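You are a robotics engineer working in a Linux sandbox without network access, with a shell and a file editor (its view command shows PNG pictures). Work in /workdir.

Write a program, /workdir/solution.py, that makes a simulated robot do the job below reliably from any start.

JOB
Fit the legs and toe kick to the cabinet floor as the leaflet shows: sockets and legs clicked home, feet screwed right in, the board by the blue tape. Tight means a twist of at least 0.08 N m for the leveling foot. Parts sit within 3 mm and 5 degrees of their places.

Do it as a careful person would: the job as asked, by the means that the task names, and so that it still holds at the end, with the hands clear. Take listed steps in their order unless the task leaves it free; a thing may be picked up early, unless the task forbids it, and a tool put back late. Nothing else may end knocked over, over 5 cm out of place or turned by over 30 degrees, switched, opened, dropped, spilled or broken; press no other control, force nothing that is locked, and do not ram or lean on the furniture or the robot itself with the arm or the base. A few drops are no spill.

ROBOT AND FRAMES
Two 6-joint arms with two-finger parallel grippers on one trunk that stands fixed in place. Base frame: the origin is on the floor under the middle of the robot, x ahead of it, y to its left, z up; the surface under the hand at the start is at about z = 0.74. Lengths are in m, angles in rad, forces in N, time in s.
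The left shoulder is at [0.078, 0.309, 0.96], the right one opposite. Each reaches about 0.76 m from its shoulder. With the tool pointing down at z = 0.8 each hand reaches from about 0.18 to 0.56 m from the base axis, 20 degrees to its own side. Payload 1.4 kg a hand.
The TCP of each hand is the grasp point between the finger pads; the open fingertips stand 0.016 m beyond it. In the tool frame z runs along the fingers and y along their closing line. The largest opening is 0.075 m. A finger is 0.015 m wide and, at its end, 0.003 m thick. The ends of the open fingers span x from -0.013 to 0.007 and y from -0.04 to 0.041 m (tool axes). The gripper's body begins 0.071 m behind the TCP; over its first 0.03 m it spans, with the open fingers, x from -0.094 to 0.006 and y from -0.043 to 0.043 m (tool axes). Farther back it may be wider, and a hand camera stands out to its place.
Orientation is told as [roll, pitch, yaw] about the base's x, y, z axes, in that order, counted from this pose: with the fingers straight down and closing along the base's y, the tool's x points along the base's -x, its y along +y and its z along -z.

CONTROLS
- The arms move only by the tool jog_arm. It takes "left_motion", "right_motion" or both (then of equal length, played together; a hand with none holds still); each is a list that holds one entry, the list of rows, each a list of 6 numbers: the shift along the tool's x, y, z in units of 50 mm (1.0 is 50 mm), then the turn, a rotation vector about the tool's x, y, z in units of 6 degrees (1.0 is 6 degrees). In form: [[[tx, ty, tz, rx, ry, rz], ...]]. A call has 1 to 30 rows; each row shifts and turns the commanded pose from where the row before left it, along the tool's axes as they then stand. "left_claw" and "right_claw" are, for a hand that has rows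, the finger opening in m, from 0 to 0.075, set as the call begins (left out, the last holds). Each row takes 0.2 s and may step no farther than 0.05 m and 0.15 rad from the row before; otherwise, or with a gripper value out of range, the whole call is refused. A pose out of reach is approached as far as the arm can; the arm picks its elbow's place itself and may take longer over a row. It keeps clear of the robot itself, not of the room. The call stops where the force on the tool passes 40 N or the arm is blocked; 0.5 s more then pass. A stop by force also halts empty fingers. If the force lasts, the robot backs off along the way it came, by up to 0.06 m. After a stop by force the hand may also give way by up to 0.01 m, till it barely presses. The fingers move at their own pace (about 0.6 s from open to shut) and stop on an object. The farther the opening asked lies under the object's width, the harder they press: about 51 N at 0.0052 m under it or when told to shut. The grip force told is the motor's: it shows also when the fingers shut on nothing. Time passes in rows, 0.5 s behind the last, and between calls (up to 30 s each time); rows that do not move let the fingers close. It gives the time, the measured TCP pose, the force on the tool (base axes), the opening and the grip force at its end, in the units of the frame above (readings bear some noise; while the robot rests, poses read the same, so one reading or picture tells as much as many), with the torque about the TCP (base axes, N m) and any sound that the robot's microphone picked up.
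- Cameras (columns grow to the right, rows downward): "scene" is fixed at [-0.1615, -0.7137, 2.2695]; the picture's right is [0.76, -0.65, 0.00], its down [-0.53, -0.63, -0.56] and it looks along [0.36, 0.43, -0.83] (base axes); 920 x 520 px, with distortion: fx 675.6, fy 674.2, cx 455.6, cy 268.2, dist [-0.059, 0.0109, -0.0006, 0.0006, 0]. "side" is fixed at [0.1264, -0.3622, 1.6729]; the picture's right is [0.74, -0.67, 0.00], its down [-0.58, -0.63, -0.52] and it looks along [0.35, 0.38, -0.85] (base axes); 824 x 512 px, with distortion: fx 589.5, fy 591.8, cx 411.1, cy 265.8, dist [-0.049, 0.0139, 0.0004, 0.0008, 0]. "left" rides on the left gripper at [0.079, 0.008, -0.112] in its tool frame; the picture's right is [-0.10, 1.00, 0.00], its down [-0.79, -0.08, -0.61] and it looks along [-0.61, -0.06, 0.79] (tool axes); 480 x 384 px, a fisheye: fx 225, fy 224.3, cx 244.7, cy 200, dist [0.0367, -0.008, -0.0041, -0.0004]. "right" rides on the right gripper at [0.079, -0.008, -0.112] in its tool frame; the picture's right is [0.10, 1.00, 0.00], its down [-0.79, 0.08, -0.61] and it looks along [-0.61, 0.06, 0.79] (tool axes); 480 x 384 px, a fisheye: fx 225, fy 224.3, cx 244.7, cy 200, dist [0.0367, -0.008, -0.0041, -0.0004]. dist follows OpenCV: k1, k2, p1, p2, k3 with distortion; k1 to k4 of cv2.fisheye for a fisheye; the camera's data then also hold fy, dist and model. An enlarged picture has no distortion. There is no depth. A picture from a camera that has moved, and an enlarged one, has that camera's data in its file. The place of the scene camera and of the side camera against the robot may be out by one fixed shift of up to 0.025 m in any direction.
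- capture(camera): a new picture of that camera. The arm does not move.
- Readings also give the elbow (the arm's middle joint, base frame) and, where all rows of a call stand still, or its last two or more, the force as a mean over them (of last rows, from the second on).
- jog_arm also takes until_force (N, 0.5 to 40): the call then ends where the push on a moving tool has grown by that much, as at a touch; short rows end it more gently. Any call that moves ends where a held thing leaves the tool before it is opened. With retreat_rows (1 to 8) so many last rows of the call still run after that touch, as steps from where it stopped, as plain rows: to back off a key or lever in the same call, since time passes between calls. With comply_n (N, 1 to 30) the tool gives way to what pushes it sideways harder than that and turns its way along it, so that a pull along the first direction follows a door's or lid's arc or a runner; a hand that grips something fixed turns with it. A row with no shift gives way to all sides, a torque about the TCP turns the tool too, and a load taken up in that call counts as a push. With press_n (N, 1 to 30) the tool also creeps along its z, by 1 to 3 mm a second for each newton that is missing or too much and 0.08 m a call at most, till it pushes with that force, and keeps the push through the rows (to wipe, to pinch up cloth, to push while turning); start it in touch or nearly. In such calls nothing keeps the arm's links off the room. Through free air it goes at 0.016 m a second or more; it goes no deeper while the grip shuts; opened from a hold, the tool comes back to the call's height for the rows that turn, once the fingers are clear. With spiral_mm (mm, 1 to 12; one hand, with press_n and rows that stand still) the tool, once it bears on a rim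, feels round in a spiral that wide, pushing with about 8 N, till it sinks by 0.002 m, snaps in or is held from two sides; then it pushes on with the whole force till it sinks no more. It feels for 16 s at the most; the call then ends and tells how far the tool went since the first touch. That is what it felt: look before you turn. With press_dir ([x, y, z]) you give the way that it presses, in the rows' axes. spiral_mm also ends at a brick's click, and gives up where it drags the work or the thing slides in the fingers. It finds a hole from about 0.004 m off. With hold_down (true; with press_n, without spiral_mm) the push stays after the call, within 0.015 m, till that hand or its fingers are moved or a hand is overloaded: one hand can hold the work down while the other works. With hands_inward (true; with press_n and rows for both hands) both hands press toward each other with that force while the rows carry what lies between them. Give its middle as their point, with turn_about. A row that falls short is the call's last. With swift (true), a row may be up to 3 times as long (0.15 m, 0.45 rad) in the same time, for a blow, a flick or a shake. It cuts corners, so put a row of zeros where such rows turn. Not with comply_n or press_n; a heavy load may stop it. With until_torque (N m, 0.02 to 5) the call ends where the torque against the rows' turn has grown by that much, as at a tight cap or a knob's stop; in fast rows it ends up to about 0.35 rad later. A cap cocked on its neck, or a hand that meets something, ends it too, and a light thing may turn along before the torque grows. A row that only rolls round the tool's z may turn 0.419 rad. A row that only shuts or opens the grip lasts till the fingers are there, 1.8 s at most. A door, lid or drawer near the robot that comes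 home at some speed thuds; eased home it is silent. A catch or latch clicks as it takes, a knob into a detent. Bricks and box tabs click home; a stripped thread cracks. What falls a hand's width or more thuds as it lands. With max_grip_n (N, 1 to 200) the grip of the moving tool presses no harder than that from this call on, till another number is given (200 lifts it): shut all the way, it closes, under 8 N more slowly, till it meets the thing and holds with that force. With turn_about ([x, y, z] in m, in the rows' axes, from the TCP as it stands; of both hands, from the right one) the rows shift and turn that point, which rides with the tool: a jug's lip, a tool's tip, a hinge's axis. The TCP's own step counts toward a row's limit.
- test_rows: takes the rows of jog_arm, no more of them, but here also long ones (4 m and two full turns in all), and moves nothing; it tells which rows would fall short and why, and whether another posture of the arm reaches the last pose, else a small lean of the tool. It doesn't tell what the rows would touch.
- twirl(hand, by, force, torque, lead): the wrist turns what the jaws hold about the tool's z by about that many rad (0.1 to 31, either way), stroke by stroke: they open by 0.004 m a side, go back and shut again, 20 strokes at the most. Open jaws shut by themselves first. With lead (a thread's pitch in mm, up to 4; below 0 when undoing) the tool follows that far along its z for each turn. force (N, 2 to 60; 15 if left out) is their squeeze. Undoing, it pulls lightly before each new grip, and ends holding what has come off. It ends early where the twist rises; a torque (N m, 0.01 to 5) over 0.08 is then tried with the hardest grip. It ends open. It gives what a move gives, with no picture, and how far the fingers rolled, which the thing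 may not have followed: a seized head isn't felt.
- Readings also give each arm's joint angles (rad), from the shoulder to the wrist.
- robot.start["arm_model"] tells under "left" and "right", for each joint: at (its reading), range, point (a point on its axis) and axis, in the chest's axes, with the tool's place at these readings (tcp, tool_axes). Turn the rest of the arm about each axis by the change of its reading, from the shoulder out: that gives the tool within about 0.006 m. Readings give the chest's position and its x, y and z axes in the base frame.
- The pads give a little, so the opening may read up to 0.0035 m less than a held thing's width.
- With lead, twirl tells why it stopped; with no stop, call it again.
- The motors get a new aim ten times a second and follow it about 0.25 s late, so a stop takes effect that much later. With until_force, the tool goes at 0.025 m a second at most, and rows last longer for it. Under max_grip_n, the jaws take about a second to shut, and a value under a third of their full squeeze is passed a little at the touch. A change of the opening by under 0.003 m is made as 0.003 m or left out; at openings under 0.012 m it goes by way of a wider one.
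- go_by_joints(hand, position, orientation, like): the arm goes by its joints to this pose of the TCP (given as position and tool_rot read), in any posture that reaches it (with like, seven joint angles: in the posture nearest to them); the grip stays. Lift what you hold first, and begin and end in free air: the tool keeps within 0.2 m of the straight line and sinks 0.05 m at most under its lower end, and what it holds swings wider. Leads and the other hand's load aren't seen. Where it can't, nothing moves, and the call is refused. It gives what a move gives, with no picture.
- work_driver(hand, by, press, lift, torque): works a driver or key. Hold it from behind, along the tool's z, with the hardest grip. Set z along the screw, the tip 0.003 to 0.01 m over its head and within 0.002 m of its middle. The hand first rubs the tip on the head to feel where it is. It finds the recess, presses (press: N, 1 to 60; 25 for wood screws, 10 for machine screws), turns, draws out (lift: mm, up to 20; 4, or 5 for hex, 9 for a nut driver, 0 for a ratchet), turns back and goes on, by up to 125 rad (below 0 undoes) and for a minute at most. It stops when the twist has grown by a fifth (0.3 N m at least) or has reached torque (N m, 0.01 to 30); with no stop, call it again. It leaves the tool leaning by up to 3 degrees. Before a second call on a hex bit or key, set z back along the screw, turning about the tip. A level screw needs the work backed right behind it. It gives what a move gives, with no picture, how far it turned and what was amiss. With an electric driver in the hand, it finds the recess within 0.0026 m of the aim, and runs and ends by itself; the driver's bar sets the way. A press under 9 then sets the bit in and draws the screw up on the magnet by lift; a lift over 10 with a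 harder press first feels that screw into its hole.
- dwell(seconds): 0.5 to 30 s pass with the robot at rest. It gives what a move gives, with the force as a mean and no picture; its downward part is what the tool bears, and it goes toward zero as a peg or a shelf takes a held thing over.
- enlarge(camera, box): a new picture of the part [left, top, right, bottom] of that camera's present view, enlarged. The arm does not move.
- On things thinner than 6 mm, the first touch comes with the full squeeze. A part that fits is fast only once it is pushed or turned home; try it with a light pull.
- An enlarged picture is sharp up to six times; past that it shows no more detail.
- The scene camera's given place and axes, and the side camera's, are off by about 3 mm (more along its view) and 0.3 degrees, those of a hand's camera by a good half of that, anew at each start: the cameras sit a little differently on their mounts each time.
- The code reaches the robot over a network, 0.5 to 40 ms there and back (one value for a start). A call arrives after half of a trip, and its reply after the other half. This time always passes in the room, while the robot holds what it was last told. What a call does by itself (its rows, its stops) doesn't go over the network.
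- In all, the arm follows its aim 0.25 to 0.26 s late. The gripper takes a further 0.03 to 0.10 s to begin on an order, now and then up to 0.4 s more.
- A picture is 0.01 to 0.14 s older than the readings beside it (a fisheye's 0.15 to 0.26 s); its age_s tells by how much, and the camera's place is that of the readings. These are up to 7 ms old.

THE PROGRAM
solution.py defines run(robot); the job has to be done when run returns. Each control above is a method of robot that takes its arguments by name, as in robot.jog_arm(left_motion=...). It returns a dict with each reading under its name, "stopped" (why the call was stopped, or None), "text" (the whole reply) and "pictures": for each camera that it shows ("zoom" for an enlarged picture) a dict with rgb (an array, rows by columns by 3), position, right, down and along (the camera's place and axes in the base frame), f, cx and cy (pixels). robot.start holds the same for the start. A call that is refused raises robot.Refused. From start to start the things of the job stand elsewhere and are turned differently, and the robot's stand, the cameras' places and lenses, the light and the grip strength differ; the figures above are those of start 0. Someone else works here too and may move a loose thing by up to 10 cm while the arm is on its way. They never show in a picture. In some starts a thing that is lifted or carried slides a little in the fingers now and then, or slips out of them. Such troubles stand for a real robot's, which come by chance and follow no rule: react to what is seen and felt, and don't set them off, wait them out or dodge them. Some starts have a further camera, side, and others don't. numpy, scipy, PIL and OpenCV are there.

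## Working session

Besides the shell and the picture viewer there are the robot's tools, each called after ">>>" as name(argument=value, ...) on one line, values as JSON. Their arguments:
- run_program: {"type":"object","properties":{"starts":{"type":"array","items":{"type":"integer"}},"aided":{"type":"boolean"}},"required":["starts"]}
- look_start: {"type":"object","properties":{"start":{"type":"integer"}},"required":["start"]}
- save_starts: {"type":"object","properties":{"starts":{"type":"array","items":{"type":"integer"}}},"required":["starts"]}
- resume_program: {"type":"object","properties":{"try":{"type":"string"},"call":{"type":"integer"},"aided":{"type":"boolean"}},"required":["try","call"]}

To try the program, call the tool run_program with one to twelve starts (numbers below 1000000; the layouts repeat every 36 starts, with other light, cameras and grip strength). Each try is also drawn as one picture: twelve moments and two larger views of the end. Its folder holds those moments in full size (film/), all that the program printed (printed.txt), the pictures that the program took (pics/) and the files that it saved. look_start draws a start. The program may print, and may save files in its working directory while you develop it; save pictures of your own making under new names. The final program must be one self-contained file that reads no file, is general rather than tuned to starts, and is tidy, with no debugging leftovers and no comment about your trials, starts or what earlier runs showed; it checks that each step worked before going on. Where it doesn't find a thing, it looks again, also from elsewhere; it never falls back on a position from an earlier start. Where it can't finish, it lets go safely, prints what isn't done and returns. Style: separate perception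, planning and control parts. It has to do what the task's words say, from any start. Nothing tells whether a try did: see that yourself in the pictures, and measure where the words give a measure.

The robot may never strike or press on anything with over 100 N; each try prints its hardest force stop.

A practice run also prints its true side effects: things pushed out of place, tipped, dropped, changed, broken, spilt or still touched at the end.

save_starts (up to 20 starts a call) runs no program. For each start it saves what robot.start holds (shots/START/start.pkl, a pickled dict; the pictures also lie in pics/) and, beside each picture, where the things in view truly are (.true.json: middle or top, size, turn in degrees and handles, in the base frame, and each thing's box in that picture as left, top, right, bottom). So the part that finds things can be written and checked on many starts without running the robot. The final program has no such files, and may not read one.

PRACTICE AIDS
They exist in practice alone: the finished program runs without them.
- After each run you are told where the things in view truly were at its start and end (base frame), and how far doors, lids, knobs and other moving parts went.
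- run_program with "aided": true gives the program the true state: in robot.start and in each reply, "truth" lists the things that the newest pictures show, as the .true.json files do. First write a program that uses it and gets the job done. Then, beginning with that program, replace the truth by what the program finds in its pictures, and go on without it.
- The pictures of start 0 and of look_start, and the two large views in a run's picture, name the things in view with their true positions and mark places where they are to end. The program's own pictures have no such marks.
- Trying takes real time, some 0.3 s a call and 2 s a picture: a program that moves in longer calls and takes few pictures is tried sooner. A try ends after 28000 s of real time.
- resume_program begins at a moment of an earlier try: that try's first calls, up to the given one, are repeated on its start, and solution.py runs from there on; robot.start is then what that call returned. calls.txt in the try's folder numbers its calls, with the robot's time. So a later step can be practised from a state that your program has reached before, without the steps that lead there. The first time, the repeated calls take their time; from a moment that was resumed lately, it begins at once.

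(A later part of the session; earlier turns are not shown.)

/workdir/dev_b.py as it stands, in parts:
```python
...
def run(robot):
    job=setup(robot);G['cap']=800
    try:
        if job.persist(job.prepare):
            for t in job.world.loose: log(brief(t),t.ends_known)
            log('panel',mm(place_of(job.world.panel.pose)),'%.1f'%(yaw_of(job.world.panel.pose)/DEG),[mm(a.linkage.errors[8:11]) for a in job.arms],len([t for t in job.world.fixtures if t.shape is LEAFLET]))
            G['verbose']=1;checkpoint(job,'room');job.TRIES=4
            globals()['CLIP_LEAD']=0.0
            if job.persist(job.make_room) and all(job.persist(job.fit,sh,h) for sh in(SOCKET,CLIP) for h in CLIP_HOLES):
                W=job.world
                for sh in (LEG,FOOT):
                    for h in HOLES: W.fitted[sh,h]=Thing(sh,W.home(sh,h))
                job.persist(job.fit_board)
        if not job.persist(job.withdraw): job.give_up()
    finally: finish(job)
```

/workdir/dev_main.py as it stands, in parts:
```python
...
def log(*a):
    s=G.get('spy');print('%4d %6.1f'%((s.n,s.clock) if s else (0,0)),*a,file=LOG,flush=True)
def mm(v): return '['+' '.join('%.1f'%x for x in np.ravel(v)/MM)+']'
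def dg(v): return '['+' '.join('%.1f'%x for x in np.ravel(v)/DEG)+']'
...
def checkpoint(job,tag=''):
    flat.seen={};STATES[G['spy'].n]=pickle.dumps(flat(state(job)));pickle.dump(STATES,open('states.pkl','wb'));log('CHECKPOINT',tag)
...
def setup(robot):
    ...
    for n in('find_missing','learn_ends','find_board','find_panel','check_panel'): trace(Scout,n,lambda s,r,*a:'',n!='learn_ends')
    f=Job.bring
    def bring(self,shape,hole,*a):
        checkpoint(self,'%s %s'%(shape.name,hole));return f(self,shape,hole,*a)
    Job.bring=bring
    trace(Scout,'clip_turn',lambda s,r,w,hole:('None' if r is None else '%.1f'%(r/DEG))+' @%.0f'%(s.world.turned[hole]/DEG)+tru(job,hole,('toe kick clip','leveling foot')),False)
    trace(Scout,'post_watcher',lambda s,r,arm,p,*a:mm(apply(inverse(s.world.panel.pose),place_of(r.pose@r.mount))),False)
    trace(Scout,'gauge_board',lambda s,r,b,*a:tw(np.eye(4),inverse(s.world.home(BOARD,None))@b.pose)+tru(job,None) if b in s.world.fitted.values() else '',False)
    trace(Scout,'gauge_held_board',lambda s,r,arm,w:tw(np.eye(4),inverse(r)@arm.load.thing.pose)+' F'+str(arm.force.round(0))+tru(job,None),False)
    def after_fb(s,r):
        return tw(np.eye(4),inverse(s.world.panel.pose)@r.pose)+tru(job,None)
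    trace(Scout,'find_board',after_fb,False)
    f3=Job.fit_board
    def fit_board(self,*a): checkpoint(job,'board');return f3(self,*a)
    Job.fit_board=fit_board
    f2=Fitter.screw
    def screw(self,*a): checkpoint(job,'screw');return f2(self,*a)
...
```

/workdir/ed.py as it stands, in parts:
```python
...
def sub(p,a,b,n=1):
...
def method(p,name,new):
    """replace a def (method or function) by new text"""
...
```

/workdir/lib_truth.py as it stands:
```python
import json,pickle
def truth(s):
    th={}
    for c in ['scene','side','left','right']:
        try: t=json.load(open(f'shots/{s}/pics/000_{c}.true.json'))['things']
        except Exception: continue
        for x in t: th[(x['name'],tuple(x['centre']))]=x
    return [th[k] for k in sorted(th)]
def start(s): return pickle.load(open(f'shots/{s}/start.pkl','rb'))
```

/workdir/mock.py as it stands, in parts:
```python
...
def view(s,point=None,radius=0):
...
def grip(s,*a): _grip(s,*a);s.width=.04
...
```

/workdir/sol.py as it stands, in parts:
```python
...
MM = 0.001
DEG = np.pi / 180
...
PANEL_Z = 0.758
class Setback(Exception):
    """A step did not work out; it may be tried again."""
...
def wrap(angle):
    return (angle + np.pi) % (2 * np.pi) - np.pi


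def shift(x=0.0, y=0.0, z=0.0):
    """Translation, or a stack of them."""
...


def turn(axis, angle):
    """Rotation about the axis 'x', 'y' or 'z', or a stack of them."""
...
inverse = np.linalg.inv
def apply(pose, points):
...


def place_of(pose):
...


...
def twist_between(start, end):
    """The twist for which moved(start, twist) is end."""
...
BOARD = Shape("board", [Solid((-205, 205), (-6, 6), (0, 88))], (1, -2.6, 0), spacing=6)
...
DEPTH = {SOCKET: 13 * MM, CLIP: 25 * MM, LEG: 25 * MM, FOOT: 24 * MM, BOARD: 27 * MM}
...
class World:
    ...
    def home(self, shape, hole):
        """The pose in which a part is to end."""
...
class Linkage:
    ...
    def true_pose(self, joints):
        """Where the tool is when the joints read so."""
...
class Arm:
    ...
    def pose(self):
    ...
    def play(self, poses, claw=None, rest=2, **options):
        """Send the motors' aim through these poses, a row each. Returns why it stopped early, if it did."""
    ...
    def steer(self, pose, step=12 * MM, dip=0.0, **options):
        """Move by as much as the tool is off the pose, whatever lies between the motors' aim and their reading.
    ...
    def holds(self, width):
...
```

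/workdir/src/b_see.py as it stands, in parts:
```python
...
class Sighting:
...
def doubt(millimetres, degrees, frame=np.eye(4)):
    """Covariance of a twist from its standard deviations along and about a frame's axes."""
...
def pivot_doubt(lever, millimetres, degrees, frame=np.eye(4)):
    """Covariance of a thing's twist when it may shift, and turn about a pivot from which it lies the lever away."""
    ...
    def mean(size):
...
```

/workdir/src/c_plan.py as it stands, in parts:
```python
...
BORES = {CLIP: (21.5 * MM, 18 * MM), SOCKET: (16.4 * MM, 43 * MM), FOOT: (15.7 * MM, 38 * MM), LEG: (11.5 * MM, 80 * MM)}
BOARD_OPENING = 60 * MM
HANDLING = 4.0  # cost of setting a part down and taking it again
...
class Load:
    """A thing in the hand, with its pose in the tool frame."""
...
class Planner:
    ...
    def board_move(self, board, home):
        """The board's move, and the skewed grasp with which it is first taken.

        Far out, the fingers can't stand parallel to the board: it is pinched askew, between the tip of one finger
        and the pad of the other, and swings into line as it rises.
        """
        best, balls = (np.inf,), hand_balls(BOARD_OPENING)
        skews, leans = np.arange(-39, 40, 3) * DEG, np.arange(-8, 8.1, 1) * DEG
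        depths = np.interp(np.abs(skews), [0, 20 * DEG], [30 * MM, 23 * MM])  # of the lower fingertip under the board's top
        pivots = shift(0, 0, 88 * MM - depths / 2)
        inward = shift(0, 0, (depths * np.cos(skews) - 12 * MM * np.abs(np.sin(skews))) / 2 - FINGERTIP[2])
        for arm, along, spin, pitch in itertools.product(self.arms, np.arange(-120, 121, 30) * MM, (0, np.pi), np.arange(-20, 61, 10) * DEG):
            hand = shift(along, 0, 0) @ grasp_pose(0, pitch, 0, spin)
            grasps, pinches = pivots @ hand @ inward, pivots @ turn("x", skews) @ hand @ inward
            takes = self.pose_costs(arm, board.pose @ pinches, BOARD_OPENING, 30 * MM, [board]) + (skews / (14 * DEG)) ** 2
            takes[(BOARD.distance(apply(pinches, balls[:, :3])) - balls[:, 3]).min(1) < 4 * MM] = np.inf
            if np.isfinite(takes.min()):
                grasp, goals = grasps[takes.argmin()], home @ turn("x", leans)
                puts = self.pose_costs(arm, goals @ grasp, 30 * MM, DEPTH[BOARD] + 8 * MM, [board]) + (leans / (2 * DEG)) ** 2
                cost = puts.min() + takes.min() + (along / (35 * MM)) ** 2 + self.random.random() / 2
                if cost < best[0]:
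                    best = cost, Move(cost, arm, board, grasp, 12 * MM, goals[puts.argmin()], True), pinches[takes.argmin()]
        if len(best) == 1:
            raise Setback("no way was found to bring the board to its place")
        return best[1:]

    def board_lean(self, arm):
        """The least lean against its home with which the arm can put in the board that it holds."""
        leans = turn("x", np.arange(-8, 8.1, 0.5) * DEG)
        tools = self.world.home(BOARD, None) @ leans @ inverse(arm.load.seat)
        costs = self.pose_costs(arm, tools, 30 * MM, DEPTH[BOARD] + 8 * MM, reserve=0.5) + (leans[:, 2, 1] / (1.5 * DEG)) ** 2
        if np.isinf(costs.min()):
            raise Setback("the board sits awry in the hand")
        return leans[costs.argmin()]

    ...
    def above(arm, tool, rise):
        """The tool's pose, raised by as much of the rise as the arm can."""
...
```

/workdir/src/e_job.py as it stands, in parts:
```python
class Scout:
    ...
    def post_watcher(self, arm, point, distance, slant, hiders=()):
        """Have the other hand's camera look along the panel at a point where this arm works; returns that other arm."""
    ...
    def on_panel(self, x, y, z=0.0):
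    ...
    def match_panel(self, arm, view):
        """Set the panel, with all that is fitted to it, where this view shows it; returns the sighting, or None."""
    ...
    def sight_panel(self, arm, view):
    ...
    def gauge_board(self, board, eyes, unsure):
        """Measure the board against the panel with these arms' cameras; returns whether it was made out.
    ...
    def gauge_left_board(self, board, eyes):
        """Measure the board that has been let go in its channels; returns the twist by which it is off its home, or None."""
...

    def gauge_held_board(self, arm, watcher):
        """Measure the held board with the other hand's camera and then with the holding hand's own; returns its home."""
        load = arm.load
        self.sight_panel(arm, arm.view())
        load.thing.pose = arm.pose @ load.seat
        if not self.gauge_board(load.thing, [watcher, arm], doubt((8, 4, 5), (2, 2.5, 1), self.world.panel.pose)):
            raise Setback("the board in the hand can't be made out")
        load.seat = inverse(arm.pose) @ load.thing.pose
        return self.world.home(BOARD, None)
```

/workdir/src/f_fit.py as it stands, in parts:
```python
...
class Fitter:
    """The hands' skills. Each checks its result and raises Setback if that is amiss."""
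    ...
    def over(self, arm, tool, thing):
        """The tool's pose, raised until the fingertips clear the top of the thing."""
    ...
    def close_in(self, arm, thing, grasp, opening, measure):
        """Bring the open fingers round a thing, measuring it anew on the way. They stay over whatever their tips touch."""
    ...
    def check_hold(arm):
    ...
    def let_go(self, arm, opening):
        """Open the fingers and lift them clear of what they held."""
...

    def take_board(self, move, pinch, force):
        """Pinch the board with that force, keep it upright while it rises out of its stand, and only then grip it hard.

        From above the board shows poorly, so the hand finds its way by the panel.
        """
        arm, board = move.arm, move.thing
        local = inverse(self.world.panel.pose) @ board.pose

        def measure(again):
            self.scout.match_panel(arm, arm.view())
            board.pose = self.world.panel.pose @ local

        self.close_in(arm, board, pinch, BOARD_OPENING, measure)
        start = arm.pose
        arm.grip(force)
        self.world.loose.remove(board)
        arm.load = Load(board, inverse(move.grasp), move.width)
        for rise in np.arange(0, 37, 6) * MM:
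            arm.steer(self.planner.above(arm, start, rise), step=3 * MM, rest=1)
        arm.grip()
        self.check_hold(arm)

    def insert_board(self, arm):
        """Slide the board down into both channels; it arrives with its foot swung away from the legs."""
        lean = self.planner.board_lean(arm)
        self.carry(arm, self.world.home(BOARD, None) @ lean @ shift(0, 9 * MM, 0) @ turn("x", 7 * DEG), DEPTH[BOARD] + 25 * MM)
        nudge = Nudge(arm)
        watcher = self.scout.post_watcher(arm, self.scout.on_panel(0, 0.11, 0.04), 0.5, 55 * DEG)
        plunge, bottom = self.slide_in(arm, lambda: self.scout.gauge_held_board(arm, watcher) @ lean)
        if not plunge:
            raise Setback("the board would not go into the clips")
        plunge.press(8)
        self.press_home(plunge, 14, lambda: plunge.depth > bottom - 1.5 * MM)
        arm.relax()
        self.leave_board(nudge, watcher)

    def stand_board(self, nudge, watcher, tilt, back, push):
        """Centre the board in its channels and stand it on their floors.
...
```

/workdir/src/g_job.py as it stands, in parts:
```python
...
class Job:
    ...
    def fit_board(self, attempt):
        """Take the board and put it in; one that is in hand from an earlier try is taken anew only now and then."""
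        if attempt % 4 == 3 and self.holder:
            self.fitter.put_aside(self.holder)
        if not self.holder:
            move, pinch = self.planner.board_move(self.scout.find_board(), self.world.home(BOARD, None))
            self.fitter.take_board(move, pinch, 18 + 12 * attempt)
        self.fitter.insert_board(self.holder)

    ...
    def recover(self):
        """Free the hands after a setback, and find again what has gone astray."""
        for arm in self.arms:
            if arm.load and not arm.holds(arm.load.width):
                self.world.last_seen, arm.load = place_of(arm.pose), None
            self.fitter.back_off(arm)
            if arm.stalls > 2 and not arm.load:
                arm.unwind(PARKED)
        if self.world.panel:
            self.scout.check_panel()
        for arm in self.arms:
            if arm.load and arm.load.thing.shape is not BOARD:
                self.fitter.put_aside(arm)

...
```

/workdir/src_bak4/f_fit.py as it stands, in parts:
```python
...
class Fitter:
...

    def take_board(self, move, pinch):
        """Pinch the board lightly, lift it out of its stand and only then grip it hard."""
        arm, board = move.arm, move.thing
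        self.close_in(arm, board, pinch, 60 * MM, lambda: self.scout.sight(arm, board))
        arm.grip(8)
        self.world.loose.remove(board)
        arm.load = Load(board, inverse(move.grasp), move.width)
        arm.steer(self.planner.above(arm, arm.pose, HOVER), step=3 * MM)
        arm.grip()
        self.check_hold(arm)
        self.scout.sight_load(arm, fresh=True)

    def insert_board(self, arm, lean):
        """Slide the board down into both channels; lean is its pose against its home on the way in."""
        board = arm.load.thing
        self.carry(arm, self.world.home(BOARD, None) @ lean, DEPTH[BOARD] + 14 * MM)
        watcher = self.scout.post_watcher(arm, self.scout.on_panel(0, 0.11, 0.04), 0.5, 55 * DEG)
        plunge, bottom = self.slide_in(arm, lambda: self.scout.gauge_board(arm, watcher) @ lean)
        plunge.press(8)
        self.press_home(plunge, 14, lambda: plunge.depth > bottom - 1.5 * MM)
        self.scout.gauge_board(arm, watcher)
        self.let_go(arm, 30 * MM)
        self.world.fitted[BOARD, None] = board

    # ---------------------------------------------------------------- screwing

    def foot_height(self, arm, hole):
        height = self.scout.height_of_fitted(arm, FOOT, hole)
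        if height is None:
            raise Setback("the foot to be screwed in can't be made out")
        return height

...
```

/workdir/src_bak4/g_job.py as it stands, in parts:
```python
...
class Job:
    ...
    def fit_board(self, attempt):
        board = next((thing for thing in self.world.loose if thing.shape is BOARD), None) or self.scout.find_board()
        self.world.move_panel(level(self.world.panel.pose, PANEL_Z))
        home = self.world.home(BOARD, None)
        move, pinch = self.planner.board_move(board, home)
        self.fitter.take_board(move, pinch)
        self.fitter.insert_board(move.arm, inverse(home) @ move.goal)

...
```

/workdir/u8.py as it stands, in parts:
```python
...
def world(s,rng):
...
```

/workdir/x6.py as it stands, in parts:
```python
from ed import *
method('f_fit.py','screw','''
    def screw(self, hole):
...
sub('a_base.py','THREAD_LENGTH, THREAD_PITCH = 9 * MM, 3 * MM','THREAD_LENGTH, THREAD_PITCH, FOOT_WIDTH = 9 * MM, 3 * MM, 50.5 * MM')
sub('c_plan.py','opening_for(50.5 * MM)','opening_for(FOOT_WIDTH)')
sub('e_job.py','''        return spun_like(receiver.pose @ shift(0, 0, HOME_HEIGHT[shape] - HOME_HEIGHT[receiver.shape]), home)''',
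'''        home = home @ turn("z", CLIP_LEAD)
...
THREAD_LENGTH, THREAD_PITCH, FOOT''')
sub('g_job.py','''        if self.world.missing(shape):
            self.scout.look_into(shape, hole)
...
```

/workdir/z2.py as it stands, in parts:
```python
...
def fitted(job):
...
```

```bash
cd /workdir; cp -r src src_bak8; cat > e2.py <<'EOF'
from ed import *
method('f_fit.py','take_board','''
    def take_board(self, move, pinch):
        """Pinch the board, let it swing into line with the fingers as it rises out of its stand, and only then grip it hard.

        From above the board shows poorly, so the hand finds its way by the panel.
        """
        arm, board = move.arm, move.thing
        local = inverse(self.world.panel.pose) @ board.pose

        def measure(again):
            self.scout.match_panel(arm, arm.view())
            board.pose = self.world.panel.pose @ local

        self.close_in(arm, board, pinch, BOARD_OPENING, measure)
        way, inward = [arm.pose], -self.world.panel.pose[:3, 1]
        arm.grip(30)
        self.world.loose.remove(board)
        arm.load = Load(board, inverse(move.grasp), move.width)
        for rise in np.arange(0, 97, 6) * MM:
            if rise < 40 * MM or arm.width > move.width + 1 * MM:
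                way.append(self.planner.above(arm, shift(*0.6 * max(rise - 30 * MM, 0) * inward) @ way[0], rise))
                arm.steer(way[-1], step=3 * MM, rest=1)
        arm.grip()
        if arm.width > move.width + 3 * MM:
            any(arm.steer(pose, step=3 * MM, until_force=6) for pose in way[::-1])
            self.let_go(arm, BOARD_OPENING)
            raise Setback("the board did not come out of its stand")
        self.check_hold(arm)
        if abs(move.grasp[0, 3]) > 20 * MM:  # off its middle, the board may have tipped in the fingers
            self.scout.gauge_held_board(arm, self.scout.watch_board(arm), tip=6)
''')
sub('f_fit.py','watcher = self.scout.post_watcher(arm, self.scout.on_panel(0, 0.11, 0.04), 0.5, 55 * DEG)','watcher = self.scout.watch_board(arm)')
method('e_job.py','gauge_held_board','''
    def watch_board(self, arm):
        return self.post_watcher(arm, self.on_panel(0, 0.11, 0.04), 0.5, 55 * DEG)

    def gauge_held_board(self, arm, watcher, tip=0.0):
        """Measure the held board with the other hand's camera and then with the holding hand's own; returns its home.

        It may have tipped in the fingers by so many degrees.
        """
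        load, board = arm.load, arm.load.thing
        self.sight_panel(arm, arm.view())
        board.pose = arm.pose @ load.seat
        unsure = doubt((8, 4, 5), (2, 2.5, 1), board.pose) + pivot_doubt(board.middle - place_of(arm.pose), 0, (0, tip, 0), board.pose)
        if not self.gauge_board(board, [watcher, arm], unsure):
            raise Setback("the board in the hand can't be made out")
        load.seat = inverse(arm.pose) @ board.pose
        return self.world.home(BOARD, None)
''')
sub('g_job.py','self.fitter.take_board(move, pinch, 18 + 12 * attempt)','self.fitter.take_board(move, pinch)')
sub('g_job.py','if arm.load and not arm.holds(arm.load.width):','if arm.load and arm.width < arm.load.width and not arm.holds(arm.load.width):')
sub('c_plan.py','goals @ grasp, 30 * MM, DEPTH[BOARD]','goals @ grasp, LEAVING_OPENING, DEPTH[BOARD]')
sub('c_plan.py','tools, 30 * MM, DEPTH[BOARD]','tools, LEAVING_OPENING, DEPTH[BOARD]')
sub('c_plan.py','BOARD_OPENING = 60 * MM','BOARD_OPENING, LEAVING_OPENING = 60 * MM, 38 * MM')
method('f_fit.py','leave_board','''
    def regrip_board(self, arm, load):
        arm.steer(self.world.home(BOARD, None) @ inverse(load.seat), step=2 * MM)
        arm.grip(18)
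        arm.grip()
        arm.load = load
        self.check_hold(arm)

    def leave_board(self, nudge, watcher):
        """Stand the board up and let go of it; grip it again for as long as it then leans."""
        arm, load = nudge.arm, nudge.arm.load
        for count in range(12):
            if count:
                self.regrip_board(arm, load)
            with suppress(Setback):
                self.stand_board(nudge, watcher, 0.5, 0, 5)
            arm.play([], claw=LEAVING_OPENING, rest=10)
            arm.load = None
            with suppress(Setback):
                miss = self.scout.gauge_left_board(load.thing, [watcher, arm])
                if miss is not None and np.linalg.norm(miss[:3]) < 2.8 * MM and np.linalg.norm(miss[3:]) < 3.5 * DEG:
                    break
        self.world.fitted[BOARD, None] = load.thing
        arm.steer(self.over(arm, arm.pose, load.thing), step=6 * MM)
''')
EOF
python e2.py; cat > dev_c.py <<'EOF'
MANNERS=[(0,0,5),(0.5,0,5),(0.5,0.5,5),(1,0,5),(1,0.5,5),(0.5,0.3,3),(0,0.5,3),(0.5,-0.5,3),(0,1,5),(1,1,5),(1.5,0.5,5),(0.5,0.5,8)]
def rt(job,w):
    w.view();T=G['spy'].truth;T=T['things'] if isinstance(T,dict) else T
    f=[t for t in T if t['name']=='cabinet floor'][0];P=shift(*f['centre'][:2],PANEL_Z)@turn('z',f['yaw']*DEG)
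    def near(n): return sorted([(apply(inverse(P),np.array(t['centre']))/MM,t) for t in T if t['name']==n and abs(apply(inverse(P),np.array(t['centre']))[0])<.17 and abs(apply(inverse(P),np.array(t['centre']))[1]-.1)<.05],key=lambda x:x[0][0])
    S=near('leg socket');C=near('toe kick clip');B=near('toe kick board');o=np.mean([p for p,_ in S],0)*[1,1,0]-[0,78,0] if len(S)==2 else np.zeros(3)
    return ([(*(p-o).round(1),t['tilt']) for p,t in B],[(round(p[1]-s[1],1),round(p[2]),t['tilt'],round(wrap((t['yaw']-f['yaw'])*DEG)/DEG)) for (p,t),(s,_) in zip(C,S)])
def leave_board(self,nudge,watcher):
    arm,load=nudge.arm,nudge.arm.load;job=G['job'];R=[];checkpoint(job,'seated');G['verbose']=0
    order=np.random.default_rng(G['spy'].n).permutation(len(MANNERS))
    for count,k in enumerate(order):
        if count: self.regrip_board(arm,load)
        ok=1
        try: self.stand_board(nudge,watcher,*MANNERS[k])
        except Setback as e: log('SB',e);ok=0
        at=twist_between(np.eye(4),inverse(self.world.home(BOARD,None))@arm.linkage.true_pose(arm.joints)@load.seat);F=arm.force@self.world.panel.pose[:3,:3]
        held=rt(job,watcher)
        arm.play([],claw=LEAVING_OPENING,rest=10);arm.load=None;miss=None
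        with suppress(Setback): miss=self.scout.gauge_left_board(load.thing,[watcher,arm])
        t=rt(job,watcher);R.append(dict(manner=MANNERS[k],ok=ok,at=at,F=F,held=held,miss=miss,truth=t));pickle.dump(R,open('trials.pkl','wb'))
        log('TRIAL',MANNERS[k],mm(at[:3])+dg(at[3:]),held,'->',None if miss is None else mm(miss[:3])+dg(miss[3:]),t)
    self.world.fitted[BOARD,None]=load.thing
    arm.steer(self.over(arm,arm.pose,load.thing),step=6*MM)
Fitter.leave_board=leave_board
EOF
sed -i "s/G\['cap'\]=800/G['cap']=1100/" dev_b.py
sed -i "s/trace(Scout,'gauge_held_board',lambda s,r,arm,w:/trace(Scout,'gauge_held_board',lambda s,r,arm,w:/" dev_main.py
cat dev_c.py dev_b.py > dev_y.py; ./dv.sh dev_y.py; grep -n "CLIP_LEAD" src/*.py; python mock.py "[10]" 2>&1 | tail -15
```

```text
src/a_base.py:257:CLIP_LEAD = 3 * DEG  # a clip is set this far anticlockwise of its home, since tightening the foot takes it along
src/e_job.py:304:        home = home @ turn("z", CLIP_LEAD)
    job.persist(job.make_room);job.work();job.persist(job.withdraw)
                               ~~~~~~~~^^
  File "sol.py", line 2561, in work
    if not (self.persist(self.fit_board) if shape is BOARD else self.persist(self.fit, shape, hole)):
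            ~~~~~~~~~~~~^^^^^^^^^^^^^^^^
  File "sol.py", line 2548, in persist
    step(*args, attempt)
    ~~~~^^^^^^^^^^^^^^^^
  File "sol.py", line 2514, in fit_board
    self.fitter.take_board(move, pinch)
    ~~~~~~~~~~~~~~~~~~~~~~^^^^^^^^^^^^^
  File "/workdir/mock.py", line 53, in h
    LINE.append(f(s,*a));return g(s,*a,**k)
                ~^^^^^^
TypeError: <lambda>() missing 1 required positional argument: 'f'
```

```bash
cd /workdir; cat mock.py
```

```text
# kinematic mock: python mock.py "[layouts]" [verbose]
import sys,os,types,pickle,time
os.environ['OMP_NUM_THREADS']='1'
from lib_truth import truth
src=open('/workdir/sol.py').read()
M=types.ModuleType('m');sys.modules['m']=M;exec(compile(src,'sol.py','exec'),M.__dict__)
from m import *
np.set_printoptions(precision=3,suppress=True,linewidth=200)
SH={'leg socket':SOCKET,'cabinet leg':LEG,'leveling foot':FOOT,'toe kick clip':CLIP,'toe kick board':BOARD}
START=pickle.load(open('/workdir/shots/0/start.pkl','rb'))
class Fake:
    Refused=KeyError
    def __init__(s):
        s.start=START;s.t=0;s.n=0;s.pics=0;s.arms={}
    def capture(s,camera): return {'pictures':START['pictures']}
    def jog_arm(s,**k):
        h='left' if 'left_motion' in k else 'right';a=s.arms[h];T=a.aim.copy();rows=k[h+'_motion'][0];assert len(rows)<=30
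        for r in rows:
            assert np.linalg.norm(r[:3])<=1.0001 and np.linalg.norm(r[3:])*6*DEG<=.15
            S=shift(*np.array(r[:3])*.05);S[:3,:3]=Rotation.from_rotvec(np.array(r[3:])*6*DEG).as_matrix();T=T@S
        q=np.clip(a.linkage.backward(T),Linkage.LOW,Linkage.HIGH);T=a.linkage.forward(q);s.t+=.2*len(rows)+.5;s.n+=1
        return {h+'_position':T[:3,3],h+'_tool_rot':Rotation.from_matrix((T@FINGERS_DOWN)[:3,:3]).as_euler('xyz'),h+'_force':[0,0,0],h+'_wrist_torque':[0,0,0],h+'_width':k.get(h+'_claw',a.width),'stopped':None}
def view(s,point=None,radius=0):
    s.robot.pics+=1;v=types.SimpleNamespace(linkage=s.linkage,pose=s.linkage.camera_pose(s.joints,s.mount));v.eye=place_of(v.pose);return v
Arm.view=view
def press(s,*a,**k): s.arm.clicks+=1
Plunge.press=press
_grip=Arm.grip
def grip(s,*a): _grip(s,*a);s.width=.04
Arm.grip=grip;Arm.holds=lambda s,w:s.width==.04
M.locate=lambda v,sh,g,c,o=():Sighting(g.copy(),doubt(.2,.1),1,1,1)
M.refine=lambda v,sh,p,g,c,o=():Sighting(g.copy(),doubt(.2,.1),1,1,1)
def ct(s,w,h): return wrap(2*DEG-max(0,s.world.turned[h]-1085*DEG))
Scout.clip_turn=ct
_h=Scout.height_of_fitted
def hf(s,arm,shape,hole,*a,**k):
    if shape is FOOT: s.world.fitted[shape,hole].pose=s.world.home(shape,hole)@shift(0,0,max(0,.009*(1-s.world.turned[hole]/(6*np.pi))))
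    return _h(s,arm,shape,hole,*a,**k)
Scout.height_of_fitted=hf
Crank.added_twist=property(lambda s:.2*(s.height==0 and len(s.twists)>28 or s.push==0 and s.height==0))
LOST=[]
_lose=World.lose
def lose(s,t): t.shape is BOARD or LOST.append(t);_lose(s,t)
Scout.find_board=lambda s:s.world.at_hand(BOARD)[0]
World.lose=lose
def fm(s,*a,**k):
    s.world.loose+=LOST;LOST.clear();s.world.last_seen=None
Scout.find_missing=fm;Scout.look_into=lambda *a:None
LINE=[]
def note(cls,name,f):
    g=getattr(cls,name)
    def h(s,*a,**k):
        LINE.append(f(s,*a));return g(s,*a,**k)
    setattr(cls,name,h)
ang=lambda T:np.arccos(-T[2,2].clip(-1,1))/DEG
note(Fitter,'take',lambda s,m:m.thing.shape.name[0].upper()+m.arm.side[0]+('%.0f'%ang(m.grasp) if m.final else '%.0f'%ang(m.thing.pose@m.grasp)+('_' if m.goal[2,2]<.5 else '^')))
note(Fitter,'rake',lambda s,t,a,tool,d:'RAKE-%s%s%.0f/%.0f'%(t.shape.name,a.side[0],ang(tool),np.linalg.norm(d)/MM))
note(Fitter,'take_board',lambda s,m,g,f:'B%s x%.0f p%.0f sk%.0f ln%.0f'%(m.arm.side[0],m.grasp[0,3]/MM,ang(m.grasp),np.linalg.norm(rotation_vector(g@inverse(m.grasp)))/DEG,np.arccos(m.goal[2,2].clip(-1,1))/DEG))
note(Fitter,'pull_panel',lambda s,a,tool,d:'Pull%s%.0f/%.0f'%(a.side[0],ang(tool),np.linalg.norm(d)/MM))
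Scout.check_panel=lambda s:None
_st=Planner.stroke
def st(s,f):
    a,g,sw=r=_st(s,f);LINE.append('(%s%.0f/%.0f)'%(a.side[0],ang(g),sw/DEG));return r
Planner.stroke=st
M.print=lambda *a:LINE.append('<<'+' '.join(map(str,a))+'>>')
def make(s,rng=None):
    r=Fake();job=Job(r);r.arms={a.side:a for a in job.arms};W=job.world;W.ground=TABLE_Z;T=truth(s)
    f=[t for t in T if t['name']=='cabinet floor'][0];W.panel=Thing(PANEL,shift(*f['centre'][:2],PANEL_Z)@turn('z',f['yaw']*DEG))
    for t in T:
        if t['name'] in SH:
            sh=SH[t['name']];tilt=min(sh.rests,key=lambda a:abs(lean_of(a)-t['tilt']*DEG));tilt=sh.rests[np.random.randint(1,4) if t['centre'][0]>.5 else 3] if sh is CLIP and os.environ.get('FLIP') else tilt;W.loose.append(Thing(sh,sh.resting(np.array(t['centre']),TABLE_Z,tilt,t['yaw']*DEG)))
            if sh is BOARD: W.fixtures.append(Thing(LEAFLET,W.loose[-1].pose@shift({5:-.08,34:-.08,0:.047,7:.09}.get(s,0),.06,0)@LEAFLET_LEAN))
    rack=find_rack(W.panel,W.at_hand(SOCKET))
    if rack is not None: W.fixtures+=[Thing(RACK,rack),Thing(RACK,rack@shift(RACK_SPAN,0,0))]
    if rng is not None:
        for a in job.arms: L=a.linkage;L.errors=rng.normal(size=17)*Linkage.ERROR_SIZE*.9;L.errors[8:11]=0;L.errors[8:11]=place_of(L.forward(L.USUAL)-L.true_pose(L.USUAL))
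    return job
if __name__=='__main__':
  for s in eval(sys.argv[1]):
    t0=time.time();LINE.clear();job=make(s,np.random.default_rng(s+int(sys.argv[3])) if len(sys.argv)>3 else None);job.TRIES=3
    job.persist(job.make_room);job.work();job.persist(job.withdraw)
    L=LINE if len(sys.argv)>2 and sys.argv[2]=='1' else [x for x in LINE if x[0] in'<BP' or 'RAKE' in x]
    print(s,'fit',len(job.world.fitted),'n%d t%.0f'%(job.arms[0].robot.n,job.arms[0].robot.t),*L,'%.0fs'%(time.time()-t0),flush=True)
```

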